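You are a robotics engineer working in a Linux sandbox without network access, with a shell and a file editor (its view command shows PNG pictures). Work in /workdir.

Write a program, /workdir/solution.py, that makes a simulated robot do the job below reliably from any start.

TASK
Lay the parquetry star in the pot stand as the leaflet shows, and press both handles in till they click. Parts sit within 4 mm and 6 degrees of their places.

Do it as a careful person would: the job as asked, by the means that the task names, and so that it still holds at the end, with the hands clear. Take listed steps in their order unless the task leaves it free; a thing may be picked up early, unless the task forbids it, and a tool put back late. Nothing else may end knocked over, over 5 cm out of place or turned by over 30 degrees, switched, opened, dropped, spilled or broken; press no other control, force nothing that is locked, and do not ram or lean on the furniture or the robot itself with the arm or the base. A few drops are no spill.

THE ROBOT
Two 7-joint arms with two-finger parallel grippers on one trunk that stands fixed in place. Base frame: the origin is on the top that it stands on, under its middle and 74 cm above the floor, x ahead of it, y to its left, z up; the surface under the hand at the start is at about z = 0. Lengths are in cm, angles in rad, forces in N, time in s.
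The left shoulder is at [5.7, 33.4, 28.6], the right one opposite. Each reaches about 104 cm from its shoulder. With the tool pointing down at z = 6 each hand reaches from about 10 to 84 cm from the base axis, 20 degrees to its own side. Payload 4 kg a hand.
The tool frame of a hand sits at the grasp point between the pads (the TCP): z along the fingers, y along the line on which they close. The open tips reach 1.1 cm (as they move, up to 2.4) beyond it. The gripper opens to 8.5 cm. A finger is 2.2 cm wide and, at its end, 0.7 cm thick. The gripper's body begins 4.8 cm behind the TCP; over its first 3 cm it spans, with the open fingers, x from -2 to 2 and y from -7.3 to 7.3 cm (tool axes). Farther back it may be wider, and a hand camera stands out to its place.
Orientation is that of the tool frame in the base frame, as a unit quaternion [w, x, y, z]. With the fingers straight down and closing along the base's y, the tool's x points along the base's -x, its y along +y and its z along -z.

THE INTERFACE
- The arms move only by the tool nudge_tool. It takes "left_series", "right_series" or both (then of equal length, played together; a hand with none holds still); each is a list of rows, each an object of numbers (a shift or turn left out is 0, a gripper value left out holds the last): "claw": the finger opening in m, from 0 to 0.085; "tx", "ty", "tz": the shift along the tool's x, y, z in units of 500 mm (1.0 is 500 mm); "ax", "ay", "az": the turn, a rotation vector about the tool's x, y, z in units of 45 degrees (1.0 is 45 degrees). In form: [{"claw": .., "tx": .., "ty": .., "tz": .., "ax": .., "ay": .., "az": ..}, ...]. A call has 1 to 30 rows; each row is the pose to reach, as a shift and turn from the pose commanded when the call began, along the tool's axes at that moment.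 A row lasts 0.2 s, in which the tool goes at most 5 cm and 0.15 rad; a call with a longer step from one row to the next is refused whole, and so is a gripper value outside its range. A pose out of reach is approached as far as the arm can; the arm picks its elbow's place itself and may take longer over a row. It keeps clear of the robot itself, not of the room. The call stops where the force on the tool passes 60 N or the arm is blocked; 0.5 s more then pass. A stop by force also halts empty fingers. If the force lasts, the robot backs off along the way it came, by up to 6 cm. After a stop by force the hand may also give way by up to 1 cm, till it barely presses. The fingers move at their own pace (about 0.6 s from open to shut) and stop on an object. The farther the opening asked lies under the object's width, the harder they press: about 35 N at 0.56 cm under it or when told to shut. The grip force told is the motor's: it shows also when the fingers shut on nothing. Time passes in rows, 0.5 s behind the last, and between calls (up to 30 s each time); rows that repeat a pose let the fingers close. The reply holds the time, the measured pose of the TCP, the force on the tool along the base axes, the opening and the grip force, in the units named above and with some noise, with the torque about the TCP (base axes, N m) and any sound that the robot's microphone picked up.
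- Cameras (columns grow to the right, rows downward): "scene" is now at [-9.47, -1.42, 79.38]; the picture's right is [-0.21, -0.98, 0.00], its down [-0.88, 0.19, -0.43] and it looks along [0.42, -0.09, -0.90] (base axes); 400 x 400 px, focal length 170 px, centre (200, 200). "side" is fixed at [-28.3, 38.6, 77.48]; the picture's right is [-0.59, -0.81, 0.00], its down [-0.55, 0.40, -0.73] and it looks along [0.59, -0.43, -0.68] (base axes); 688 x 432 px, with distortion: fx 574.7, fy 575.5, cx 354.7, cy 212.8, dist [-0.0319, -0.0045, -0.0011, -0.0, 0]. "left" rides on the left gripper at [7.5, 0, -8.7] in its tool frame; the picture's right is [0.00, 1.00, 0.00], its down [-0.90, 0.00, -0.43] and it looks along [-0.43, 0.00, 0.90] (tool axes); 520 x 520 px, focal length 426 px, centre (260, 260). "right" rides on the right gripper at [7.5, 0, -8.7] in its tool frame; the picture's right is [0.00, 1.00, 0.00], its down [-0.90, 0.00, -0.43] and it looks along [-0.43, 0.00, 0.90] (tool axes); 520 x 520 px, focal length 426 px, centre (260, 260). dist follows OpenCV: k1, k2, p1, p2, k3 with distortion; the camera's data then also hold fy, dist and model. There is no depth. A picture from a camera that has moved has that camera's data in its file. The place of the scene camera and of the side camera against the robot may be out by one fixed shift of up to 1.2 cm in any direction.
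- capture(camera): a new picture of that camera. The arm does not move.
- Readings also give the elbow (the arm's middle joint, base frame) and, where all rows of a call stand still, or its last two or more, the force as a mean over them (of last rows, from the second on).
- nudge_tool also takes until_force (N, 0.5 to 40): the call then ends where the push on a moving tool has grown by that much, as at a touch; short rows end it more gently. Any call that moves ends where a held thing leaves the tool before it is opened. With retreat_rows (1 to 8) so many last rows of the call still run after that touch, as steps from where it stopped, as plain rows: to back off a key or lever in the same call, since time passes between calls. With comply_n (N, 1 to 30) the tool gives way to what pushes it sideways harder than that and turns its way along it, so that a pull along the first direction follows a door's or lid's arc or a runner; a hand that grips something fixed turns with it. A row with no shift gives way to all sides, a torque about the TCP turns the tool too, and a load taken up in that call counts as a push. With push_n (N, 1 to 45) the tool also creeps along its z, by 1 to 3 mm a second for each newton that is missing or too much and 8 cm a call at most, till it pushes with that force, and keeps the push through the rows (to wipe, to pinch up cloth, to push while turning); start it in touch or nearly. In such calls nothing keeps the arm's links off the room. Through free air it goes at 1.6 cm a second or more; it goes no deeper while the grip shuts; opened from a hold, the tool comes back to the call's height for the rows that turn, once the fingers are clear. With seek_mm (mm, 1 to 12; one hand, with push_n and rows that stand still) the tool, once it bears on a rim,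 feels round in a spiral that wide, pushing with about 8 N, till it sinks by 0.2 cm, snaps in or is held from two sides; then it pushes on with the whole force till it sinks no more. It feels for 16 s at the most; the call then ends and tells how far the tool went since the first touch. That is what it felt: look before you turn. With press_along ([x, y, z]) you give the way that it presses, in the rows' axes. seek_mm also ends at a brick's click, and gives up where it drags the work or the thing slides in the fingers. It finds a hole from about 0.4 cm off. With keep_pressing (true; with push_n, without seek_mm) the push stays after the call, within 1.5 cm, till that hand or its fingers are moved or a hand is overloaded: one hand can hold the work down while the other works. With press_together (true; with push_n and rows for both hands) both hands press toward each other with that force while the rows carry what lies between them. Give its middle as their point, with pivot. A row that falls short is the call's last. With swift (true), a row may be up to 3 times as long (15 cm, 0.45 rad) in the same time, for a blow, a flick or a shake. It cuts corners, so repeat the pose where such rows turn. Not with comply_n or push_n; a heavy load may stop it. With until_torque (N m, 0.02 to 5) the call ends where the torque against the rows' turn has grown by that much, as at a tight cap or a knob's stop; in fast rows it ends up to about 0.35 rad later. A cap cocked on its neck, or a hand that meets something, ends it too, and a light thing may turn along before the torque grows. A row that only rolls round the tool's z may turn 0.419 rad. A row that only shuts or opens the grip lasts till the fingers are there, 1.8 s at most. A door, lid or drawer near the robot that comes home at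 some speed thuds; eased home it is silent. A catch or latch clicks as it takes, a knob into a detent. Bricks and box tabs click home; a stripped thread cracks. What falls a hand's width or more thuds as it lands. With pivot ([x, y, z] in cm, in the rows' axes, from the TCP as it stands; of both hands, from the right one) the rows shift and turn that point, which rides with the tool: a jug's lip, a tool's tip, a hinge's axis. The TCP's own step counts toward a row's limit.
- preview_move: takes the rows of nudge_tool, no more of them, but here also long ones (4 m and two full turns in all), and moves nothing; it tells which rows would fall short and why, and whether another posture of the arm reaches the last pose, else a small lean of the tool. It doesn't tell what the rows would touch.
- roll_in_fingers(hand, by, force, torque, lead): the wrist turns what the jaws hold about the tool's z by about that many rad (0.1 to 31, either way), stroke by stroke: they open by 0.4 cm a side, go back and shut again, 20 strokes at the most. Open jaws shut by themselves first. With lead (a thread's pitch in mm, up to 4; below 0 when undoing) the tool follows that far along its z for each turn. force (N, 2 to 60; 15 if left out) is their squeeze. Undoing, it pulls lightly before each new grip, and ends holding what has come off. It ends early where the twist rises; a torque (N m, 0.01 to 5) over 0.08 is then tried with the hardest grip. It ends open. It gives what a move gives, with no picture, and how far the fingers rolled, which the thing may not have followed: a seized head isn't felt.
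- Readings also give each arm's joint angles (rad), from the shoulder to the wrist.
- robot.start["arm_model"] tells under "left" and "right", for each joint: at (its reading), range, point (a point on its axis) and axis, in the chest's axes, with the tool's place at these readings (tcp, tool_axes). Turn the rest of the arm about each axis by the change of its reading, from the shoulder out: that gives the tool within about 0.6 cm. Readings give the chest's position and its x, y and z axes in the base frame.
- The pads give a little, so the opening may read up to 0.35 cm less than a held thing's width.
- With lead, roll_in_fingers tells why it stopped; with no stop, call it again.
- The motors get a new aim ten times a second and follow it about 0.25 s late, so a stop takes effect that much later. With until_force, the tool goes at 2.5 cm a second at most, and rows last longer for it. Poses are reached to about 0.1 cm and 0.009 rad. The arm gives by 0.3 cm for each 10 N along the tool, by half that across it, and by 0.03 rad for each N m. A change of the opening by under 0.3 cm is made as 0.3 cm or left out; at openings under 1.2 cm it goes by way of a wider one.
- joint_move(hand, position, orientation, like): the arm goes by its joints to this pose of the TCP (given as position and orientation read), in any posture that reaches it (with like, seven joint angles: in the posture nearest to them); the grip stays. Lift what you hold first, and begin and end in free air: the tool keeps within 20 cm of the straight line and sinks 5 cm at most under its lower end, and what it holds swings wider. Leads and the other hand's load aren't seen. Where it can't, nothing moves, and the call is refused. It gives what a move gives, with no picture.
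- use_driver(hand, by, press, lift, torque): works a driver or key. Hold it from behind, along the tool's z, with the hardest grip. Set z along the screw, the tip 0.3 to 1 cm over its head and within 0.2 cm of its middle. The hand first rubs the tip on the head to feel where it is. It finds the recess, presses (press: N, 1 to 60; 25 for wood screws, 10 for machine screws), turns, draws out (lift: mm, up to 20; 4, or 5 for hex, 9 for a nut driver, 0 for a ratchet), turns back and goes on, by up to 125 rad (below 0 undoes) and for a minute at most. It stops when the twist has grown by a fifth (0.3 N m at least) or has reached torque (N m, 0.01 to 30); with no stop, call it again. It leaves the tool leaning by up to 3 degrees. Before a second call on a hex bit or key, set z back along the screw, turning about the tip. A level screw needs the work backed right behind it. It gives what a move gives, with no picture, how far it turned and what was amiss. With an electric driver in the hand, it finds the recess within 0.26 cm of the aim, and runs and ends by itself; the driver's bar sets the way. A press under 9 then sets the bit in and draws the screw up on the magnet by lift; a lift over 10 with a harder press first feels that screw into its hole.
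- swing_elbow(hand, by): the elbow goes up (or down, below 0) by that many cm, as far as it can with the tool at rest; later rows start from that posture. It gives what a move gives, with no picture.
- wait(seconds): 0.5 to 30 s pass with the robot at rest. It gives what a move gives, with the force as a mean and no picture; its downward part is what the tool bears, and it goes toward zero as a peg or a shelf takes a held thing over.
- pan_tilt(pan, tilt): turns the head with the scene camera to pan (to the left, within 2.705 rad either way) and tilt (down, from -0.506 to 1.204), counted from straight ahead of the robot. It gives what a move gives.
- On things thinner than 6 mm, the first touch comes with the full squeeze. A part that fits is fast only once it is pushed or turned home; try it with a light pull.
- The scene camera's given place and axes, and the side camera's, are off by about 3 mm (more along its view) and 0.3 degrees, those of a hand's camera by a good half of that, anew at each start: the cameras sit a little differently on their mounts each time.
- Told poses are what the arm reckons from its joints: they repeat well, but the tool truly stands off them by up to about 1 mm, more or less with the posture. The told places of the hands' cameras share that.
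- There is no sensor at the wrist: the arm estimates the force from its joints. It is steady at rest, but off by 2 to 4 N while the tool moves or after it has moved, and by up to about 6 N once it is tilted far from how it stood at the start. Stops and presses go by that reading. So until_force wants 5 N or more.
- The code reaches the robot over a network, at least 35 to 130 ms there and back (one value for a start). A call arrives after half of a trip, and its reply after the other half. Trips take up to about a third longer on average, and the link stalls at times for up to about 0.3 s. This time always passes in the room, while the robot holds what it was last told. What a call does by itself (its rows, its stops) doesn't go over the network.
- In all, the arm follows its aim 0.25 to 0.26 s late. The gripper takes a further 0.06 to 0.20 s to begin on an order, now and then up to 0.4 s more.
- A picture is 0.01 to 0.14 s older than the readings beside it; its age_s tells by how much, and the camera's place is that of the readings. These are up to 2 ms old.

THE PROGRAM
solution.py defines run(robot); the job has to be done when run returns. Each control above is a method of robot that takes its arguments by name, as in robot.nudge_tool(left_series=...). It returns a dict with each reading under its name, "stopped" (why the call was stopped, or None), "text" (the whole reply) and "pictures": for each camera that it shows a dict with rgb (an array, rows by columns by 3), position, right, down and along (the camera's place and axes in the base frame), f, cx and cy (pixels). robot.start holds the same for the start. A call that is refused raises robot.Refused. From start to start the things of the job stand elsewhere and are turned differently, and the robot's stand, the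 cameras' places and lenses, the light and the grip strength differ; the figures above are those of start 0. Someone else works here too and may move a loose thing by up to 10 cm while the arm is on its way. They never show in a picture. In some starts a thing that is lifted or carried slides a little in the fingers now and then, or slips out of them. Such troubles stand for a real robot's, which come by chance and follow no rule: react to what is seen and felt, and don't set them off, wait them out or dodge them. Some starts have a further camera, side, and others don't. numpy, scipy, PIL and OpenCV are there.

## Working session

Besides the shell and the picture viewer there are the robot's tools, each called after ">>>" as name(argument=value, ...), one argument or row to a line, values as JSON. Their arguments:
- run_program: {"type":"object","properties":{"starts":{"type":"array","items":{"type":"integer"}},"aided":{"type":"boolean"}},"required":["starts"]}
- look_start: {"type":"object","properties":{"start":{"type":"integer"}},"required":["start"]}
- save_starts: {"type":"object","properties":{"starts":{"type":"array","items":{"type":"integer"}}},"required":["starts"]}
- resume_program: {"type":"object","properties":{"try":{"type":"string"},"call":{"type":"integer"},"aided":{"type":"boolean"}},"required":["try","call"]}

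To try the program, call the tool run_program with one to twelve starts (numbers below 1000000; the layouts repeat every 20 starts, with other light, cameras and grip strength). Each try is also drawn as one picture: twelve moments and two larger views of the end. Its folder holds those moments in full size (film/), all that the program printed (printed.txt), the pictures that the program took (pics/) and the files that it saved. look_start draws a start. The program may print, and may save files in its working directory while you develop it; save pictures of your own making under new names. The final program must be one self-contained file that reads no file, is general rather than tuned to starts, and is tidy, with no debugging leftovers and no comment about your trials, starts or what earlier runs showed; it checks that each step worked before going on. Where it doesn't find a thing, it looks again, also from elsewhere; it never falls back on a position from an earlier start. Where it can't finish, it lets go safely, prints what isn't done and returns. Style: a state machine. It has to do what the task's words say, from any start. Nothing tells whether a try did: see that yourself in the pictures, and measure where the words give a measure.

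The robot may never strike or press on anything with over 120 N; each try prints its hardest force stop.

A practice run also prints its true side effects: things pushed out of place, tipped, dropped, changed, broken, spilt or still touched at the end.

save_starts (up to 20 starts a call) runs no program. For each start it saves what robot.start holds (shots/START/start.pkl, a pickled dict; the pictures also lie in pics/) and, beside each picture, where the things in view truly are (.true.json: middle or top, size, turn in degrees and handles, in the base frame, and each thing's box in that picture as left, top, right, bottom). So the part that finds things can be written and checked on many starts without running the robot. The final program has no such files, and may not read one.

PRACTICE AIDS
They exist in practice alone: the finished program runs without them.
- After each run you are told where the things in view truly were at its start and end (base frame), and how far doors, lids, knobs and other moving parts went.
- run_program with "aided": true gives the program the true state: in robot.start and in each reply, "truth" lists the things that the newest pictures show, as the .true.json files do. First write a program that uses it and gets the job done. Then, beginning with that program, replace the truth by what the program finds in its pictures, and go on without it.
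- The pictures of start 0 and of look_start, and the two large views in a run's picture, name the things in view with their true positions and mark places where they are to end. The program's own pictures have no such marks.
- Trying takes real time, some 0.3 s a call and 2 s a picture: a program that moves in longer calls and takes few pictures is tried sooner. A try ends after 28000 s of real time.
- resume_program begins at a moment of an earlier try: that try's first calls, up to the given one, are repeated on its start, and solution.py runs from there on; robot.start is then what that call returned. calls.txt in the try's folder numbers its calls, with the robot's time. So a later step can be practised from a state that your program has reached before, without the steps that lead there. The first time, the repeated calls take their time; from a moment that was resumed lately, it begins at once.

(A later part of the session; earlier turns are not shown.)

```bash
cd /workdir && cat src/vision.py
```

```text
# ---------------------------------------------------------------- pictures and edge fitting

def box_corners(x, y, z):
    return np.array([(a, b, c) for a in x for b in y for c in z], float)


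def finger_solids(width):
    """Convex pieces, in the tool frame, that cover the fingers at this opening."""
    tip, half = finger_reach(width), width / 2
    solids = []
    for s in (-1, 1):
        pad = box_corners((-1.1, 1.1), (s * half, s * (half + 0.7)), (tip - 3.8, tip))
        back = box_corners((-0.9, 0.9), (s * half, s * (half + 1.35)), (tip - 4.0, tip - 0.6))
        joint = box_corners((-1.8, 1.8), (s * (half - 0.2), s * (half + 3.0)), (tip - 5.7, tip - 3.9))
        knuckle = box_corners((-2.0, 2.0), (s * 0.5, s * 7.0), (-7.5,))
        solids += [pad, back, joint, np.vstack([joint[::2], knuckle])]
    return solids


class View:
    """A hand camera's picture, with the camera's corrected place and the fingers masked out."""

    def __init__(self, picture, tool, width, mount, tint):
        axes = np.stack([picture["right"], picture["down"], picture["along"]], axis=1)
        self.camera = tool @ mount @ tool.inverse() @ Pose(picture["position"], axes)
        self.picture, self.tool, self.width, self.tint = picture, tool, width, tint
        self.f = float(picture["f"])
        self.centre = np.array([picture["cx"], picture["cy"]], float) - 0.5
        self.rgb = cv2.GaussianBlur(np.asarray(picture["rgb"], np.float32), (0, 0), 0.6)
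        self.whole = np.ones(self.rgb.shape[:2], np.uint8)
        self.free = self.without([tool(solid) for solid in finger_solids(width)], self.whole)

    def corrected(self, mount, tint):
        return View(self.picture, self.tool, self.width, mount, tint)

    def project(self, points):
        local = (np.asarray(points, float) - self.camera.p) @ self.camera.R
        return self.centre + self.f * local[..., :2] / np.maximum(local[..., 2:], 0.5)

    def back(self, pixel, z):
        """The point at the height z that shows at this pixel."""
        sight = self.camera.R @ np.append((pixel - self.centre) / self.f, 1)
        return self.camera.p + sight * (z - self.camera.p[2]) / min(sight[2], -0.05)

    def shows(self, points):
        """The share of the points that lie in the usable part of the picture."""
        return float(self.sees(self.project(points)).mean())

    def without(self, solids, mask=None, margin=3):
        """The mask of usable pixels, less those that the convex solids cover."""
        mask = (self.free if mask is None else mask).copy()
        for solid in solids:
            hull = cv2.convexHull(np.clip(self.project(solid), -3000, 3000).round().astype(np.int32))
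            cv2.fillConvexPoly(mask, hull, 0)
            cv2.polylines(mask, [hull], True, 0, max(1, 2 * margin))
        return mask

    def sample(self, image, uv, mode=cv2.INTER_LINEAR):
        grid = np.asarray(uv, np.float32).reshape(-1, uv.shape[-2], 2)
        values = cv2.remap(image, grid[..., 0], grid[..., 1], mode)
        return values.reshape(uv.shape[:-1] + image.shape[2:])

    def sees(self, uv, mask=None):
        return self.sample(self.free if mask is None else mask, uv, cv2.INTER_NEAREST) > 0

    def tones(self, rgb):
        """Brightness, red over green and green over blue, as logarithms against the grey board."""
        log = np.log(rgb + 4) - self.tint
        return np.stack([log[..., 1], log[..., 0] - log[..., 1], log[..., 1] - log[..., 2]], axis=-1)


class Edges:
    """The steps that a picture shows near a model's edges, which are cut into short pieces."""

    POINTS, PEAKS = 10, 5

    def __init__(self, view, pose, segments, reach, mask=None, image=None, piece=22.0):
        """With an `image`, only steps count at which it falls from a segment's left to its right."""
        self.view = view
        ends = pose(segments)
        pixels = view.project(ends)
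        counts = np.clip(np.round(np.linalg.norm(pixels[:, 1] - pixels[:, 0], axis=1) / piece), 1, 20).astype(int)
        self.source = np.repeat(np.arange(len(ends)), counts)
        rank = np.concatenate([np.arange(n) for n in counts])
        t = (rank[:, None] + (np.arange(self.POINTS) + 0.5) / self.POINTS) / counts[self.source, None]
        a, b = ends[self.source, :1], ends[self.source, 1:]
        points = a + t[..., None] * (b - a)
        uv = view.project(points)
        along = unit(uv[:, -1] - uv[:, 0])
        normal = np.stack([-along[:, 1], along[:, 0]], axis=1)
        offsets = np.arange(-np.ceil(reach) - 2, np.ceil(reach) + 3)
        grid = uv[:, :, None] + offsets[:, None] * normal[:, None, None]
        seen = view.sees(grid, mask)
        values = view.sample(view.rgb if image is None else image[..., None], grid)
        both = seen[:, :, 2:] & seen[:, :, :-2]
        number = both.sum(axis=1)
        share = both[..., None] / np.maximum(number, 1)[:, None, :, None]
        slope = ((values[:, :, 2:] - values[:, :, :-2]) / 2 * share).sum(axis=1)
        if image is None:
            size = np.linalg.norm(slope, axis=-1) / np.sqrt(3)
            contrast = size / ((values[:, :, 1:-1] * share).sum(axis=1).mean(axis=-1) + 20)
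        else:
            size = contrast = np.maximum(0, -slope[..., 0])
        good = number >= 0.6 * self.POINTS
        left, mid, right = size[:, :-2], size[:, 1:-1], size[:, 2:]
        peak = (mid > left) & (mid >= right) & good[:, :-2] & good[:, 1:-1] & good[:, 2:]
        place = offsets[2:-2] + 0.5 * (left - right) / np.minimum(left - 2 * mid + right, -1e-9)
        weight = peak * contrast[:, 1:-1] ** 2 / (contrast[:, 1:-1] ** 2 + 0.025 ** 2)
        weight *= 0.7 + 0.3 * size[:, 1:-1] / ((size * good).max(axis=1, keepdims=True) + 1e-9)
        best = np.argsort(-weight, axis=1)[:, :self.PEAKS]
        keep = good[:, good.shape[1] // 2]
        self.place = np.take_along_axis(np.where(peak, place, 0), best, axis=1)[keep]
        self.weight = np.take_along_axis(weight, best, axis=1)[keep]
        self.point, self.normal, self.source = points.mean(axis=1)[keep], normal[keep], self.source[keep]
        self.shown = float(keep.mean())

    def gains(self, origin, axes):
        """Pixels that each piece moves across itself for a shift along, and a turn about, the axes."""
        motions = [np.broadcast_to(a, self.point.shape) for a in axes.T]
        motions += [np.cross(a, self.point - origin) for a in axes.T]
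        here = self.view.project(self.point)
        return np.stack([np.sum((self.view.project(self.point + 1e-3 * m) - here) * self.normal, axis=1) / 1e-3
                         for m in motions], axis=1)


class Fit:
    """A fitted pose, the share of its visible edges that were found, and the share and count of those visible."""

    def __init__(self, pose, match=0.0, shown=0.0, count=0):
        self.pose, self.match, self.shown, self.count = pose, match, shown, count


def fit_pose(guess, find_edges, sigma, axes=np.eye(3), reaches=(12, 5, 3), sharp=0.8):
    """Moves a model until its edges lie on those in the pictures.

    find_edges(pose, reach) gives a list of Edges; sigma tells how far the guess may be out, as
    shifts along and turns about the axes (0 holds it); reaches are the search widths in pixels,
    and sharp is how well an edge is expected to fit.
    """
    sigma = np.asarray(sigma, float)
    random = np.random.default_rng(0)
    state, pose = np.zeros(6), guess
    for reach in reaches:
        found = find_edges(pose, reach)
        if sum(len(e.point) for e in found) < 4:
            return Fit(guess)
        gain = np.vstack([e.gains(pose.p, axes) for e in found]) * sigma
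        place, weight = np.vstack([e.place for e in found]), np.vstack([e.weight for e in found])
        tries = random.normal(size=(48, 6)) * np.minimum(1, 0.45 * reach / (np.abs(gain).max(axis=0) + 1e-9))
        tries[0] = 0
        for blur in np.geomspace(max(sharp, reach / 5), max(sharp, reach / 12), 8):
            miss = place - (tries @ gain.T)[..., None]
            likely = weight * np.exp(-0.5 * (miss / blur) ** 2)
            share = likely / (likely.sum(axis=2, keepdims=True) + 0.12) / blur ** 2
            curvature = np.einsum("sn,ni,nj->sij", share.sum(axis=2), gain, gain) + np.eye(6)
            pull = (share * miss).sum(axis=2) @ gain - (state + tries)
            tries += np.linalg.solve(curvature, pull[..., None])[..., 0]
        miss = place - (tries @ gain.T)[..., None]
        likely = (weight * np.exp(-0.5 * (miss / blur) ** 2)).max(axis=2)
        best = np.argmax(np.log(likely + 0.12).sum(axis=1) - 0.5 * np.sum((state + tries) ** 2, axis=1))
        state += tries[best]
        step = tries[best] * sigma
        pose = Pose(pose.p + axes @ step[:3], turn(axes @ step[3:]) @ pose.R)
    match = (weight * (np.abs(miss[best]) < 2 * sharp)).max(axis=1).mean()
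    return Fit(pose, float(match), float(np.mean([e.shown for e in found])), len(place))


def ring(points, z=None):
    """The sides of a closed outline as segments."""
    points = np.asarray(points, float)
    if z is not None:
        points = np.column_stack([points, np.full(len(points), z)])
    return np.stack([points, np.roll(points, -1, axis=0)], axis=1)


def trimmed(segments, cut):
    way = unit(segments[:, 1] - segments[:, 0])
    return np.stack([segments[:, 0] + cut * way, segments[:, 1] - cut * way], axis=1)


def prism_edges(outline, bottom, bevel, eye):
    """The edges that show from `eye` on a prism whose top lies at z = 0, left of its outline."""
    sides = ring(outline, 0.0)
    edges = []
    for side, out in zip(sides, np.cross(unit(sides[:, 1] - sides[:, 0]), UP)):
        sight = eye - side.mean(axis=0)
        facing = sight @ out / max(sight[2], 1e-3)
        if facing > 0 and bottom is not None:
            edges.append(side + bottom * UP)
        if facing > 0.12 or bottom is None:
            edges.append(side - bevel / 2 * (out + UP))
        elif facing <= 0:
            edges.append(side - bevel * (UP if facing > -1 else out))
    return np.array(edges)


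def fit_model(guess, views, edges, sigma, axes=np.eye(3), reaches=(12, 5, 3), hiding=(), sharp=0.8):
    """fit_pose for a model given as edges(eye), in views in which some solids may hide it."""
    masks = [view.without(hiding) for view in views]
    return fit_pose(guess, lambda pose, reach: [Edges(view, pose, edges(pose.inverse()(view.camera.p)), reach, mask)
                                                for view, mask in zip(views, masks)], sigma, axes, reaches, sharp)


class Grid:
    """Square cells over a part of the table; rows run along x, columns along y."""

    def __init__(self, low, high, cell):
        self.low, self.cell = np.array(low[:2], float), cell
        self.xy = np.stack(np.meshgrid(np.arange(low[0], high[0], cell), np.arange(low[1], high[1], cell),
                                       indexing="ij"), axis=-1)
        self.shape = self.xy.shape[:2]

    def index(self, points):
        cells = np.round((np.asarray(points)[..., :2] - self.low) / self.cell).astype(int)
        return np.clip(cells[..., 0], 0, self.shape[0] - 1), np.clip(cells[..., 1], 0, self.shape[1] - 1)

    def cover(self, outline):
        """Which cells lie inside the outline."""
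        corners = (np.asarray(outline)[:, 1::-1] - self.low[::-1]) / self.cell
        return cv2.fillPoly(np.zeros(self.shape, np.uint8), [np.round(corners * 16).astype(np.int32)], 1, shift=4) > 0

    def from_above(self, view, z):
        """The view's colours on the level z, and which cells it sees."""
        uv = view.project(np.dstack([self.xy, np.full(self.shape, z)]))
        return view.sample(view.rgb, uv), view.sees(uv)

    def mosaic(self, views, z, measure):
        """The mean over the views of measure(tones); 0 where none sees."""
        total, count = np.zeros(self.shape), np.zeros(self.shape)
        for view in views:
            rgb, seen = self.from_above(view, z)
            total += seen * measure(view.tones(rgb))
            count += seen
        return (total / np.maximum(count, 1)).astype(np.float32)

    def search(self, image, inside, around, yaws):
        """For each cell the best contrast between the outlines `inside` and what else `around` covers, and its yaw."""
        half = self.cell * np.ceil(np.linalg.norm(around, axis=1).max() / self.cell)
        patch = Grid((-half, -half), (half + self.cell / 2,) * 2, self.cell)
        scores = []
        for yaw in yaws:
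            R = rot_z(yaw)[:2, :2]
            core = np.any([patch.cover(outline @ R.T) for outline in inside], axis=0)
            rest = patch.cover(around @ R.T) & ~core
            kernel = (core / core.sum() - rest / rest.sum()).astype(np.float32)
            scores.append(cv2.filter2D(image, -1, kernel, borderType=cv2.BORDER_CONSTANT))
        return np.max(scores, axis=0), np.asarray(yaws)[np.argmax(scores, axis=0)]

    def peaks(self, score, yaw, z, floor, apart):
        """Poses at the score's local maxima over `floor`, the best first."""
        top = (score >= ndimage.maximum_filter(score, 2 * int(apart / self.cell) + 1)) & (score > floor)
        cells = sorted(zip(*np.nonzero(top)), key=lambda cell: -score[cell])
        return [Pose([*self.xy[cell], z], rot_z(yaw[cell])) for cell in cells]
```

```bash
cd /workdir && cat src/parts.py
```

```text
# ---------------------------------------------------------------- the things of the job

def rectangle(x0, x1, y0, y1):
    return np.array([(x0, y0), (x1, y0), (x1, y1), (x0, y1)], float)


def polygon(radius, corners):
    return np.array([radius * heading(2 * np.pi * k / corners)[:2] for k in range(corners)])


def prism(outline, bottom, top=0.0):
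    return np.vstack([ring(outline, z)[:, 0] for z in (bottom, top)])


def rod(*rings):
    """Points on circles about the z axis, each given by its height and radius."""
    return np.vstack([ring(polygon(radius, 14), z)[:, 0] for z, radius in rings])


TABLE = Grid((4, -76), (70, 78), 0.4)
BOARD, BOARD_TOP = rectangle(-13.5, 13.5, -35, 35), 0.9
HOLDERS, HOLDER_TOP = [rectangle(-4, 4, y - 1.25, y + 1.25) for y in (-31.2, 31.2)], 2.3
LEAFLET = np.array([(x, y, z) for x, z in ((0, 0), (19.3, 0), (19.3, 26.5)) for y in (-21, 21)])

STAND_TOP, STAND_DEPTH, STAND_HEIGHT = 2.6, 0.68, 1.7
RIM_INSIDE, RIM_OUTSIDE = polygon(8.44, 6), polygon(9.78, 6)
TABS = [s * rectangle(-3.98, 3.98, 8.47, 11.15) for s in (1, -1)]
HOLE_LINE, PEG_SPACING = 9.81, 4.8

TILE, TILE_WIDTH, TILE_THICKNESS = polygon(1, 4) * [3.52, 2.03], 3.55, 1.3

BAR_LENGTH, BAR_WIDTH, COLLAR, PEG_END = 7.0, 1.2, 2.9, 4.0
HANDLE = [rod((-3.5, 0.33), (-3.23, 0.6), (3.23, 0.6), (3.5, 0.33)) @ rot_x(np.pi / 2)]
HANDLE += [piece + (0, side * PEG_SPACING / 2, 0) for side in (-1, 1) for piece in (
    rod((0, 0.37), (-COLLAR, 0.37)), rod((-2.42, 0.37), (-2.68, 0.65), (-COLLAR, 0.65)),
    rod((-COLLAR, 0.23), (0.08 - PEG_END, 0.23), (-PEG_END, 0.15)))]


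def finger_edges(width):
    tip, edges = finger_reach(width), []
    for s in (-1, 1):
        inner, rubber, outer = s * (width / 2 + np.array([0, 0.142, 0.654]))
        edges += [[(1.1, outer, tip - 3.5), (1.1, outer, tip - 0.45)],
                  [(1.1, rubber, tip - 3.5), (1.1, rubber, tip - 0.45)],
                  [(1.1, rubber + 0.06 * s, tip - 3.75), (1.1, outer - 0.04 * s, tip - 3.75)],
                  [(-1.1, inner, tip - 3.55), (-1.1, inner, tip - 0.6)],
                  [(0.6, inner, tip), (-0.5, inner, tip)]]
    return np.array(edges)


def camera_mount(views):
    """How a hand camera sits off its told place, from the fingers in the mean of its pictures."""
    view = copy.copy(views[0])
    view.rgb, view.free = np.mean([v.rgb for v in views], axis=0), view.whole
    told = Pose(view.camera.p, view.tool.R)
    edges = (told.inverse() @ view.tool)(finger_edges(view.width))
    fit = fit_model(told, [view], lambda eye: edges, [0.17] * 3 + [0.002] * 3, told.R, (20, 6, 3))
    return view.tool.inverse() @ told @ fit.pose.inverse() @ view.tool, fit.match


def board_tint(views):
    """A camera's colour for the grey board, which is the cooler of the two colours near the robot."""
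    tops = [TABLE.from_above(view, BOARD_TOP) for view in views]
    log = np.log(np.vstack([rgb[seen & (TABLE.xy[..., 0] < 40)] for rgb, seen in tops]) + 4)
    warm = np.clip((log[:, 0] - log[:, 2] + 1) * 80, 0, 255).astype(np.uint8)
    cool = warm < np.median(warm[warm >= np.percentile(warm, 50)]) - 30
    return np.median(log[cool], axis=0)


def warmth(tones):
    """1 on wood, 0 on the grey board and on paper."""
    return np.clip((tones[..., 1] + tones[..., 2] - 0.15) / 0.25, 0, 1)


def find_board(views):
    score, yaw = TABLE.search(TABLE.mosaic(views, BOARD_TOP, lambda t: 0.5 - warmth(t)), [BOARD],
                              BOARD + 2 * np.sign(BOARD), rad(np.arange(-20, 21, 2)))
    for guess in TABLE.peaks(score, yaw, BOARD_TOP, 0.3, 30)[:1]:
        return fit_model(guess, views, lambda eye: ring(BOARD, 0.0), [0.5, 0.5, 0, 0, 0, 0.02]).pose
    return None


def find_leaflet(views, board):
    """The middle of the leaflet's lower edge, with x pointing to its back."""
    paper = TABLE.mosaic(views, 0.0, lambda t: (t[..., 0] > -0.3) * (1 - warmth(t)))
    paper[TABLE.cover(board(ring(BOARD + 0.5 * np.sign(BOARD), 0.0)[:, 0]))] = 0
    score, yaw = TABLE.search(paper, [rectangle(0, 2.4, -21, 21)], rectangle(-2.4, 2.4, -24, 24),
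                              board.yaw + rad(np.arange(-30, 31, 1.5)))
    edges = LEAFLET[[(0, 1), (0, 4), (1, 5)],]
    for guess in TABLE.peaks(score, yaw, 0.0, 0.35, 30)[:1]:
        return fit_model(guess, views, lambda eye: edges, [0.4, 0.7, 0, 0, 0, 0.02]).pose
    return None


def stand_edges(eye):
    outer = prism_edges(RIM_OUTSIDE, -STAND_HEIGHT, 0.03, eye)
    edges = [trimmed(outer[np.abs(outer[:, 0, 1] - outer[:, 1, 1]) > 1], 0.3),
             trimmed(prism_edges(RIM_INSIDE[::-1], -STAND_DEPTH, 0.03, eye), 0.3)]
    for tab in TABS:
        sides = prism_edges(tab, -STAND_HEIGHT, 0.03, eye)
        edges.append(trimmed(sides[np.abs(sides[:, :, 1]).mean(axis=1) > 9], 0.15))
    edges += [ring(polygon(0.32, 6) + (x * PEG_SPACING / 2, y * HOLE_LINE), 0.0) for x in (-1, 1) for y in (-1, 1)]
    return np.vstack(edges)


def fit_stand(guess, views, hiding=(), slack=0.25):
    fit = fit_model(guess, views, stand_edges, [slack, slack, 0.12, 0.002, 0.002, slack / 8],
                    reaches=(6 + 40 * slack, 5, 3), hiding=hiding)
    fit.pose = Pose(fit.pose.p, rot_z(fit.pose.yaw))
    return fit


def find_stand(views, yaw=0.0):
    """The stand's fit, with its x axis the nearer of the two ways to `yaw`."""
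    score, yaws = TABLE.search(TABLE.mosaic(views, STAND_TOP, warmth), [RIM_OUTSIDE, *TABS], polygon(13, 16),
                               yaw + rad(np.arange(-90, 90, 4)))
    fits = [fit_stand(guess, views, slack=0.5) for guess in TABLE.peaks(score, yaws, STAND_TOP, 0.2, 6)[:3]]
    return max((fit for fit in fits if fit.match > 0.55), key=lambda fit: fit.match, default=None)


def tile_edges(eye):
    return trimmed(prism_edges(TILE, -TILE_THICKNESS, 0.08, eye), 0.3)


def tile_top_edges(eye):
    return trimmed(prism_edges(TILE, None, 0.06, eye), 0.3)


def tile_colour(pose, views, hiding=()):
    """The colour of most of the face of a tile at this pose, or None."""
    spots = pose([a * np.append(TILE[0], 0) + b * np.append(TILE[1], 0)
                  for a in np.linspace(-0.7, 0.7, 9) for b in np.linspace(-0.7, 0.7, 9) if abs(a) + abs(b) < 0.75])
    tones = []
    for view in views:
        uv = view.project(spots)
        tones += list(view.tones(view.sample(cv2.blur(view.rgb, (5, 5)), uv))[view.sees(uv, view.without(hiding))])
    if len(tones) < 10:
        return None
    bright, red, yellow = np.transpose(tones)
    shares = {"red": (red - yellow > 0.38) & (red > 0.42),
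              "black": (abs(red - yellow - 0.11) < 0.085) & (red < 0.24) & (bright < 0.4),
              "cream": (abs(red - yellow + 0.05) < 0.075) & (abs(red + yellow - 0.31) < 0.14) & (bright > -0.45)}
    colour = max(shares, key=lambda name: shares[name].mean())
    return colour if shares[colour].mean() > 0.6 else None


def stands_out(pose, views):
    """Whether a tile at this pose differs from what lies beside it along all the sides that are seen."""
    sides = trimmed(ring(TILE, 0.0), 0.6)
    along = sides[:, 1:] - sides[:, :1]
    spots, out = sides[:, :1] + np.linspace(0, 1, 9)[:, None] * along, np.cross(unit(along), UP)
    contrast = np.full(4, -1.0)
    for view in views:
        inner, outer = (np.hstack([view.project(pose(spots + k * out)) for k in ks]) for ks in ((-.35, -.6), (.25, .5)))
        steps = (view.tones(view.sample(view.rgb, inner)) - view.tones(view.sample(view.rgb, outer))) * [0.3, 1, 1]
        for k, seen in enumerate(view.sees(inner) & view.sees(outer)):
            if seen.mean() > 0.4:
                contrast[k] = max(contrast[k], np.linalg.norm(np.median(steps[k][seen], axis=0)))
    return np.all(np.abs(contrast) > 0.045)


def tile_guesses(view, z=2.0):
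    """Places where the view shows four edges in the shape of a tile."""
    middle = view.back(view.centre, z)
    half = 0.7 * np.linalg.norm(middle - view.camera.p)
    grid = Grid(middle - half, middle + half, 0.15)
    rgb, seen = grid.from_above(view, z)
    seen = cv2.erode(seen.astype(np.uint8), np.ones((3, 3)))[..., None]
    log = np.log(rgb + 20)
    dx, dy = (cv2.Sobel(log, -1, *order, scale=1 / 8) * seen for order in ((0, 1), (1, 0)))
    angles, lines = rad(np.arange(0, 180, 7.5)), []
    for angle in angles:
        c, s = np.cos(angle), np.sin(angle)
        ends = np.round(16 * (10 + 10 * np.array([[s, c], [-s, -c]]))).astype(int).tolist()
        kernel = cv2.line(np.zeros((21, 21), np.uint8), *ends, 255, 1, cv2.LINE_AA, 4).astype(np.float32)
        slope = cv2.filter2D(c * dy - s * dx, -1, kernel / kernel.sum())
        size = np.mean(slope ** 2, axis=-1)
        lines.append(cv2.dilate(size / (size + 0.035 ** 2), np.ones((3, 3))))
    scores = []
    for k, angle in enumerate(angles):
        sides = []
        for turned in (-4, 4):
            way = heading(angle - rad(7.5 * turned))[:2] * np.linalg.norm(TILE[0] - TILE[1]) / 2
            for shift in (way, -way):
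                sides.append(np.roll(lines[(k + turned) % len(lines)], np.round(shift / grid.cell).astype(int), (0, 1)))
        scores.append((np.mean(sides, axis=0) + np.min(sides, axis=0)) / 2)
    return grid.peaks(np.max(scores, axis=0), angles[np.argmax(scores, axis=0)], z, 0.3, 1.2)


def fit_tile(guess, views, flat=False):
    sigma = [0.3, 0.3, 0.06, 0, 0, 0.1] if flat else [0.3, 0.3, 0.4, 0.17, 0.17, 0.1]
    return fit_model(guess, views, tile_edges, sigma)


def silhouette(solids, eye):
    """The outline of convex solids as seen from `eye`, as segments with the solids on their left."""
    axes = turn(swing(UP, unit(np.vstack(solids).mean(axis=0) - eye)))

    def flat(points):
        local = (points - eye) @ axes
        return (100 * local[..., :2] / local[..., 2:]).astype(np.float32)

    hulls = [solid[cv2.convexHull(flat(solid), returnPoints=False)[::-1, 0]] for solid in solids]
    edges = []
    for hull in hulls:
        others = [flat(other) for other in hulls if other is not hull]
        for a, b in ring(hull):
            cuts = np.linspace(a, b, 2 + int(np.linalg.norm(b - a) / 0.6))
            edges += [pair for pair in zip(cuts, cuts[1:]) if all(
                cv2.pointPolygonTest(other, flat(np.mean(pair, axis=0)).tolist(), True) < -0.3 for other in others)]
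    return np.array(edges)


def brassness(tones):
    return np.clip((tones[..., 2] - tones[..., 1] - 0.15) / 0.3, 0, 1)


def brass_pixels(view):
    brass = (brassness(view.tones(view.rgb)) > 0.5) & (view.free > 0) & (view.rgb[..., 0] > 25)
    return ndimage.binary_fill_holes(ndimage.binary_opening(brass, np.ones((3, 3))))


def handle_overlap(pose, view, brass):
    """How well a handle at this pose covers the brass pixels about it, and only those."""
    covered = view.free - view.without([pose(solid) for solid in HANDLE], margin=0)
    x, y, w, h = cv2.boundingRect(covered)
    window = np.s_[max(0, y - 15):y + h + 15, max(0, x - 15):x + w + 15]
    covered, brass = covered[window] > 0, brass[window]
    return (covered & brass).sum() / max(1, (covered | brass).sum())


def handle_guesses(view, level):
    """For each large patch of brass, the poses of a lying or standing handle that cover it best."""
    brass = brass_pixels(view)
    labels, count = ndimage.label(ndimage.binary_dilation(brass, iterations=3))
    for label in range(1, count + 1):
        rows, columns = np.nonzero(brass & (labels == label))
        if len(rows) < 200:
            continue
        pixel = np.array([columns.mean(), rows.mean()])
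        ground = level(view.back(pixel, 1.5))[0]
        poses = []
        for tilt, height, middle in ((0, 2.9, 0.6), (70, 0.9, 1.0), (90, 0.6, 1.0), (115, 0.6, 1.0)):
            for yaw in rad(np.arange(0, 360 if tilt else 180, 10)):
                R = rot_z(yaw) @ rot_y(rad(tilt))
                poses.append(Pose(view.back(pixel, ground + height) + middle * R[:, 2], R))
        ranked = sorted(((handle_overlap(pose, view, brass), pose) for pose in poses), key=lambda pair: -pair[0])
        if ranked[0][0] > 0.35:
            yield [pose for _, pose in ranked[:4]]


def fit_handle(guess, views, sigma=(0.4, 0.4, 0.4, 0.2, 0.2, 0.2), axes=np.eye(3), reaches=(12, 5, 3)):
    images = [brassness(view.tones(view.rgb)) for view in views]

    def find_edges(pose, reach):
        outlines = [silhouette(HANDLE, pose.inverse()(view.camera.p)) for view in views]
        return [Edges(view, pose, outline, reach, image=shown) for view, outline, image in zip(views, outlines, images)
                for shown in ((image, None) if reach > 4 else (None,))]

    return fit_pose(guess, find_edges, sigma, axes, reaches)
```

```bash
cd /workdir && cat src/scene.py src/plan.py
```

```text
# ---------------------------------------------------------------- what is where

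ORDER = ("cream", "black", "red", "handle")
HALF_TURN = Pose([0, 0, 0], rot_z(np.pi))


def lattice(x, y, z, step):
    axes = [np.linspace(a, b, 1 + int(np.ceil(abs(b - a) / step))) for a, b in (x, y, z)]
    return np.stack(np.meshgrid(*axes), axis=-1).reshape(-1, 3)


HAND_BODY = np.vstack([lattice((-2.6, 2.6), (-8, 8), (-9.5, -3), 2.2), lattice((6, 10.6), (-2, 2), (-12, -7.7), 2.2),
                       lattice((-6, -3), (-2.5, 2.5), (-12.5, -7.7), 2.5), lattice((3, 8.6), (-5.2, 5.2), (-17, -13), 2.7),
                       lattice((-4.5, 4.5), (-4.5, 4.5), (-35, -10), 3)])


@functools.cache
def hand_points(width):
    """Points that fill the hand at this opening, in the tool frame."""
    tip, half = finger_reach(width), width / 2
    finger = np.vstack([lattice((-0.85, 0.85), (half, half + 0.66), (tip, tip), 0.45),
                        lattice((-1.1, 1.1), (half, half + 0.66), (tip - 3.7, tip - 0.25), 0.7),
                        lattice((-0.8, 0.8), (half + 1.35, half + 1.35), (tip - 3.9, tip - 1.1), 0.8),
                        lattice((-1.8, 1.8), (half, half + 3), (tip - 5.7, tip - 3.9), 1.5)])
    return np.vstack([finger, finger * [1, -1, 1], HAND_BODY])


class Room:
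    """Convex obstacles on the table."""

    def __init__(self, solids):
        self.solids = [(s.min(axis=0), s.max(axis=0), ConvexHull(s).equations) for s in solids]

    def gap(self, points, enough=3.0):
        """The least distance of the points from the table and the obstacles, up to `enough`."""
        gap = min(enough, points[:, 2].min())
        for low, high, planes in self.solids:
            near = points[np.all((points > low - gap - 1) & (points < high + gap + 1), axis=1)] if gap > -1 else ()
            if len(near):
                gap = min(gap, (near @ planes[:, :3].T + planes[:, 3]).max(axis=1).min())
        return gap


class Thing:
    """A tile (origin: the middle of its top, x along it) or a handle (the bar's middle, y along it, pegs at -z)."""

    def __init__(self, kind, pose):
        self.kind, self.pose, self.failures = kind, pose, 0
        self.is_handle = kind == "handle"

    def solids(self):
        return [self.pose(solid) for solid in (HANDLE if self.is_handle else [prism(TILE, -TILE_THICKNESS)])]

    def points(self):
        """Points on the thing, in its own frame."""
        if self.is_handle:
            return np.vstack([HANDLE[0] * [1, 0.4, 1], *HANDLE])[::2]
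        outline = np.vstack([np.linspace(a, b, 5) for a, b in ring(TILE)])
        return prism(np.vstack([outline, outline / 2]), -TILE_THICKNESS)


class Place:
    """Where a part belongs, in the stand's frame.

    filled: the part is there; true: it is seen not to lie askew; home: it is felt to be down, or has clicked.
    """

    def __init__(self, kind, pose):
        self.kind, self.pose = kind, pose
        self.filled, self.true, self.home, self.tries = False, False, False, 0


def leaflet_pattern():
    """A cream and black star, red tiles between its points and a handle on each tab.

    The tiles are set about a millimetre toward the middle, which keeps them off the rim.
    """
    top = TILE_THICKNESS - STAND_DEPTH
    rings = (("cream", (-90, 30, 150), 3.6, 0), ("black", (90, -30, -150), 3.6, 0), ("red", range(0, 360, 60), 6.22, 90))
    return ([Place(kind, Pose(radius * heading(rad(angle)) + top * UP, rot_z(rad(angle + across))))
             for kind, angles, radius, across in rings for angle in angles]
            + [Place("handle", Pose((0, side * HOLE_LINE, COLLAR), rot_z(np.pi / 2))) for side in (-1, 1)])


class Scene:
    """The board, the leaflet, the stand with its places, and the loose parts."""

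    def __init__(self, arms):
        self.posts = [np.array([0.0, 0.0, 0.0])] + [arm.shoulder * [1, 1, 0] for arm in arms]
        self.board = self.leaflet = self.stand = None
        self.places, self.loose = leaflet_pattern(), []

    def laid(self):
        return [Thing(place.kind, self.stand @ place.pose) for place in self.places if place.filled]

    def open_places(self):
        """The places of the step that is due."""
        for kind in ORDER:
            places = [place for place in self.places if place.kind == kind and not place.filled]
            if places:
                return places
        return []

    def room(self, without=None):
        solids = [self.board(prism(BOARD, -BOARD_TOP)), self.leaflet(LEAFLET),
                  *(self.board(prism(holder, 0, HOLDER_TOP - BOARD_TOP)) for holder in HOLDERS),
                  *(self.stand(prism(outline, -STAND_HEIGHT)) for outline in (RIM_OUTSIDE, *TABS)),
                  *(post + prism(polygon(6, 8), 0, 12) for post in self.posts)]
        return Room(solids + [s for thing in self.laid() + self.loose if thing is not without for s in thing.solids()])

    def level(self, points):
        """The heights of what a loose part would lie on at these points."""
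        layers = [(self.board, BOARD, BOARD_TOP), *((self.board, holder, HOLDER_TOP) for holder in HOLDERS),
                  *((self.stand, outline, STAND_TOP) for outline in (RIM_OUTSIDE, *TABS)),
                  (self.stand, RIM_INSIDE, STAND_TOP - STAND_DEPTH),
                  *((tile.pose, 1.04 * TILE, STAND_TOP - STAND_DEPTH + TILE_THICKNESS)
                    for tile in self.laid() if not tile.is_handle)]
        points = np.atleast_2d(points)
        heights = np.zeros(len(points))
        for frame, outline, z in layers:
            inside = [cv2.pointPolygonTest(outline.astype(np.float32), p[:2].tolist(), False) > 0
                      for p in frame.inverse()(points)]
            heights[inside] = z
        return heights

    def on_leaflet(self, p, view):
        """Whether the leaflet is what the view shows at this point."""
        return not view.sees(view.project(p[None]), view.without([self.leaflet(LEAFLET)], view.whole))[0]

    def over_stand(self, thing):
        x, y, _ = self.stand.inverse()(thing.pose.p)
        return np.hypot(x, y) < 10 or (abs(x) < 6 and abs(y) < 13)

    def refit_stand(self, views, hiding=(), slack=0.25):
        fit = fit_stand(self.stand, views, [*hiding, *(s for thing in self.laid() for s in thing.solids())], slack)
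        if fit.match < 0.62 or fit.count < 14:
            return False
        self.stand = fit.pose
        return True

    def relocate_stand(self, views, hiding=()):
        """Finds the stand again, also if it has been moved."""
        if self.refit_stand(views, hiding):
            return True
        fit = find_stand(views, self.stand.yaw)
        if fit:
            self.stand = fit.pose
        return fit is not None

    def judge(self, place, views):
        """Notes whether the views show the right tile in the place, and how far it lies off."""
        pose = self.stand @ place.pose
        fit = fit_model(pose, views, tile_top_edges, [0.25, 0.25, 0.2, 0.03, 0.03, 0.06], reaches=(14, 7, 5), sharp=1.3)
        off = pose.inverse() @ fit.pose
        shift, turned = np.hypot(*off.p[:2]), abs(off.yaw)
        place.filled = bool(fit.match > 0.6 and shift < 0.8 and turned < rad(12) and off.p[2] < 1.0
                            and tile_colour(fit.pose, views) == place.kind)
        place.true = bool(place.filled and shift < 0.33 and turned < rad(5))
        place.home = place.home and place.filled
        self.note = f"m {fit.match:.2f} off {off.p} yaw {np.degrees(off.yaw):.1f}"

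    def locate_tile(self, guess, views):
        """The fit of a loose tile near the guess: flat on what is under it, unless the pictures show otherwise."""
        free = fit_tile(guess, views)
        under = self.level(free.pose(ring(0.8 * TILE, 0.0)[:, 0]))
        ground = self.level(free.pose.p)[0]
        if under.max() > ground + 0.1:
            return free
        eye = views[-1].camera.p
        p = eye + (free.pose.p - eye) * (ground + TILE_THICKNESS - eye[2]) / (free.pose.p[2] - eye[2])
        flat = fit_tile(Pose(p, rot_z(free.pose.yaw)), views, flat=True)
        return flat if flat.match > free.match - (0.15 if under.min() == ground else 0.05) else free

    def find_tiles(self, views):
        found, tried, laid = [], [], [tile for tile in self.laid() if not tile.is_handle]
        for view in views:
            for guess in tile_guesses(view):
                pixel = view.project(guess.p)
                if any(flat_distance(view.back(pixel, tile.pose.p[2]), tile.pose.p) < 1.0
                       and abs(wrap(guess.yaw - tile.pose.yaw, np.pi)) < rad(20) for tile in laid):
                    continue
                guess = Pose(view.back(pixel, max(2.0, self.level(guess.p)[0] + 1.0)), guess.R)
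                near = [w for w in views if w.shows(guess(ring(TILE, 0.0)[:, 0])) >= 0.5]
                if (not near or self.on_leaflet(guess.p, view) or not tile_colour(guess, [view])
                        or any(flat_distance(guess.p, pose.p) < 0.8 for pose in tried)):
                    continue
                fit = self.locate_tile(guess, [w for w in near if w is not view] + [view])
                colour = tile_colour(fit.pose, near)
                if colour and fit.match > 0.62 and fit.shown > 0.45 and stands_out(fit.pose, near):
                    tried.append(fit.pose)
                    found.append((fit.match * np.sqrt(fit.shown), Thing(colour, fit.pose)))
        tiles = []
        for _, tile in sorted(found, key=lambda pair: -pair[0]):
            if not any(self.same(tile, other) for other in tiles) and not any(
                    tile.kind == other.kind and flat_distance(tile.pose.p, other.pose.p) < 1.5 for other in laid):
                tiles.append(tile)
        return tiles

    def find_handles(self, views):
        handles, brass = [], [brass_pixels(view) for view in views]
        for view in views:
            for guesses in handle_guesses(view, self.level):
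                middle = guesses[0].p
                if self.on_leaflet(middle, view) or any(self.same(Thing("handle", guesses[0]), other)
                                                        for other in handles + self.laid()):
                    continue
                near = [k for k, w in enumerate(views) if w.shows(guesses[0](np.vstack(HANDLE))) > 0.5]
                rated = []
                for guess in guesses if near else ():
                    fit = fit_handle(guess, [views[k] for k in near])
                    overlap = np.mean([handle_overlap(fit.pose, views[k], brass[k]) for k in near])
                    rated.append((fit.match * overlap, fit.pose))
                score, pose = max(rated, key=lambda pair: pair[0], default=(0, None))
                if score > 0.3:
                    handles.append(Thing("handle", pose))
        return handles

    @staticmethod
    def same(a, b):
        if a.is_handle or b.is_handle:
            return a.kind == b.kind and flat_distance(a.pose.p, b.pose.p) < 3
        return a.kind == b.kind and flat_distance(a.pose.p, b.pose.p) < 2.5 and abs(a.pose.p[2] - b.pose.p[2]) < 1.0

    def scan(self, views):
        """Brings the list of loose parts up to date with what the views show."""
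        found = self.find_tiles(views) + self.find_handles(views)
        unseen = []
        for old in self.loose:
            shown = max(view.shows(old.pose(old.points())) for view in views)
            twins = [new for new in found if self.same(old, new)]
            if twins:
                twins[0].failures = old.failures
                if shown < 0.9:
                    twins[0].pose = old.pose
            elif shown < 0.9:
                unseen.append(old)
        self.loose = unseen + found


# ---------------------------------------------------------------- choosing grips and places

class Grip:
    """A way to hold a part: the tool's pose in the part's frame, and the finger openings."""

    def __init__(self, tool, width, opening, cost=0.0, fits=True):
        self.tool, self.width, self.opening, self.cost = tool, width, opening, cost
        self.fits = fits


def tile_grips():
    """By the top of two opposite sides, so that the finger tips stay above the tiles already laid;
    or deeper and aslant, only to move a tile that is hard to reach."""
    grips, reach = [], finger_reach(TILE_WIDTH)
    for yaw in rad([30, -30, 150, -150]):
        for slide, depth, opening, cost in ((0, 0.5, 4.7, 0), (0, 0.5, 4.1, 0.5), (0, 0.35, 4.3, 1.5),
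                                            (0.7, 0.5, 4.1, 2), (-0.7, 0.5, 4.1, 2)):
            grips.append(Grip(hand_down(slide * heading(yaw) + (reach - depth) * UP, yaw), TILE_WIDTH, opening, cost))
        for pitch in rad([-30, -18, 18, 30]):
            tool = hand_down((abs(np.sin(pitch)) - 0.95) * UP, yaw, pitch).backed(reach)
            grips.append(Grip(tool, TILE_WIDTH, 4.6, fits=False))
    return grips


def handle_grips():
    """By the bar's ends, which leaves the pegs in view to be fitted; or across the bar, only to move it."""
    grips = []
    for side in (0, np.pi):
        for slant in (52, 61, 70):
            R = hand_down([0, 0, 0], side, -rad(slant)).R
            tool = Pose(-R @ [0.5, 0, finger_reach(BAR_LENGTH) - 0.22], R)
            grips.append(Grip(tool, BAR_LENGTH, 8.3, abs(slant - 61) / 60))
        for slant, pitch, (depth, opening) in itertools.product(
                rad([0, 50, -50, 70, -70, 90, -90, 110, -110, 130, -130]), rad([0, -22, 22]), ((0.4, 2.8), (0.2, 2.2))):
            R = rot_y(slant) @ hand_down([0, 0, 0], side + np.pi / 2, pitch).R
            tool = Pose(-R[:, 2] * (finger_reach(BAR_WIDTH) - depth + 0.7 * abs(pitch)), R)
            grips.append(Grip(tool, BAR_WIDTH, opening, 2 - 4 * depth + 2 * abs(pitch), fits=False))
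    return grips


TILE_GRIPS, HANDLE_GRIPS = tile_grips(), handle_grips()


class Task:
    """One part's trip: the arm, the grip, and its place in the stand or a spot to put it down."""

    def __init__(self, cost, arm, thing, grip, place=None, goal=None):
        self.cost, self.arm, self.thing, self.grip, self.place, self.goal = cost, arm, thing, grip, place, goal
        self.hold = self.taken = grip.tool.inverse()
        self.origin = thing.pose

    def grasp(self):
        return self.thing.pose @ self.grip.tool

    def tool_for(self, pose):
        """The tool's pose that puts the held part at this pose."""
        return pose @ self.hold.inverse()


class Planner:
    def __init__(self, scene, arms):
        self.scene, self.arms = scene, arms
        self.refused = set()
        self.busy = None

    def strain(self, arm, tool):
        return max(arm.strain(tool), arm.strain(tool.moved(5 * UP)))

    def graspable(self, thing, grip, room):
        """Whether the hand has room to come in and shut."""
        tool = thing.pose @ grip.tool
        way_in = [tool.backed(d)(hand_points(grip.opening + 0.3)) for d in (0, 1, 3, 6)]
        return room.gap(tool(hand_points(grip.width)), 0.1) > 0 and room.gap(np.vstack(way_in), 0.1) > 0.06

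    def grasps(self, thing, room, to_fit=False):
        """The tasks, without a goal yet, by which the part can be taken up; the best first."""
        tasks = []
        for grip in HANDLE_GRIPS if thing.is_handle else TILE_GRIPS:
            tool = thing.pose @ grip.tool
            lean = np.pi - tool.tilt
            if lean < rad(75 if thing.is_handle and grip.fits else 42) and (grip.fits or not to_fit):
                tasks += [Task(self.strain(arm, tool) + grip.cost + (0 if grip.fits else 2 * lean), arm, thing, grip)
                          for arm in self.arms if (arm, thing, grip) not in self.refused]
        return (task for task in sorted(tasks, key=lambda task: task.cost)
                if task.cost < np.inf and self.graspable(thing, task.grip, room))

    def fittings(self, task, places, room):
        """The ways in which the task's grip can bring its part to one of the places."""
        ways = []
        for place in places if task.grip.fits else ():
            for pose in (place.pose, place.pose @ HALF_TURN):
                goal = self.scene.stand @ pose
                tool = task.tool_for(goal.moved((0 if task.thing.is_handle else 0.8) * UP))
                strain = self.strain(task.arm, tool)
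                if (strain < np.inf and (task.arm, place, round(tool.yaw)) not in self.refused
                        and room.gap(tool(hand_points(task.grip.opening)), 0.2) > 0.1):
                    ways.append(Task(task.cost + strain, task.arm, task.thing, task.grip, place, pose))
        return ways

    def direct(self, things, places):
        """The best task that brings one of the parts to one of the places; places with few ways go first."""
        ways = []
        for thing in things:
            room = self.scene.room(without=thing)
            for task in self.grasps(thing, room, to_fit=True):
                if any(way.thing is thing and way.arm is task.arm and way.cost < task.cost - 0.3 for way in ways):
                    continue
                task.cost += (3 * thing.failures + 0.01 * flat_distance(thing.pose.p, self.scene.stand.p)
                              + 0.4 * (task.arm is not self.busy))
                ways += self.fittings(task, places, room)
        arms = {place: len({way.arm for way in ways if way.place is place}) for place in places}
        return min(ways, key=lambda way: way.cost + 1.5 * arms[way.place], default=None)

    def spots(self, near, room):
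        """Free, level spots on the board or the table, the nearest first."""
        points = lattice((14, 46), (-48, 48), (0, 0), 2) + [0, self.scene.board.p[1], 0]
        patch = ring(np.vstack([polygon(4.7, 12), polygon(2.6, 6), polygon(0.5, 3)]), 0.0)[:, 0]
        tried = []
        for p in sorted(points, key=lambda p: flat_distance(p, near)):
            if any(flat_distance(p, other) < 3.5 for other in tried):
                continue
            levels = self.scene.level(p + patch)
            if np.ptp(levels) == 0 and levels[0] <= BOARD_TOP and room.gap(p + patch + (levels[0] + 0.8) * UP) > 0.7:
                tried.append(p)
                yield p + levels[0] * UP

    def rests(self, task, p, room):
        """The poses in which the task's part can be put down on the spot, each with its cost."""
        for yaw in rad(np.arange(0, 360, 45)):
            if task.thing.is_handle:
                poses = [Pose(p + 0.65 * UP, rot_z(yaw) @ rot_y(side * np.pi / 2)) for side in (-1, 1)]
                goal = min(poses, key=lambda pose: task.tool_for(pose).R[2, 2])
            else:
                goal = Pose(p + TILE_THICKNESS * UP, rot_z(yaw))
            tool = task.tool_for(goal.moved(0.2 * UP))
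            cost = self.strain(task.arm, tool)
            if cost < 1.5 and room.gap(tool(hand_points(task.grip.width + 0.8)), 0.1) > 0.05:
                yield cost, goal

    def resting_poses(self, task):
        """The easiest pose on each of the nearest free spots."""
        room = self.scene.room(without=task.thing)
        for p in itertools.islice(self.spots(task.thing.pose.p, room), 0, 20, 4):
            yield from (goal for _, goal in sorted(self.rests(task, p, room), key=lambda pair: pair[0])[:1])

    def set_aside(self, task, places):
        """The task with a free spot for its goal, from which the part can then be brought to one of the places."""
        thing, room, ways = task.thing, self.scene.room(without=task.thing), []
        for count, p in enumerate(self.spots(thing.pose.p, room)):
            for cost, goal in self.rests(task, p, room):
                onward = [way.cost for first in self.grasps(Thing(thing.kind, goal), room, to_fit=True)
                          for way in self.fittings(first, places, room)] if places else []
                if onward or not places:
                    ways.append((cost + min(onward, default=0) + 0.1 * count, goal))
            if ways and min(cost for cost, _ in ways) < 0.6 + 0.3 * count:
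                break
        if not ways:
            return None
        return Task(task.cost, task.arm, thing, task.grip, goal=min(ways, key=lambda way: way[0])[1])

    def detour(self, things, places):
        """A task that moves one of the parts to where it can be taken better."""
        for thing in sorted(things, key=lambda thing: thing.failures):
            for task in itertools.islice(self.grasps(thing, self.scene.room(without=thing)), 3):
                aside = self.set_aside(task, places)
                if aside:
                    return aside
        return None

    def next_task(self):
        scene = self.scene
        places = scene.open_places()
        due = [thing for thing in scene.loose if thing.kind == places[0].kind]
        strays = [thing for thing in scene.loose if scene.over_stand(thing)]
        if strays:
            return (self.direct([thing for thing in strays if thing in due], places) if len(strays) == 1 else None
                    ) or self.detour(strays, [])
        neighbours = [thing for thing in scene.loose if thing not in due
                      and any(flat_distance(thing.pose.p, other.pose.p) < 8 for other in due)]
        return self.direct(due, places) or self.detour(due, places) or self.detour(neighbours, [])
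```

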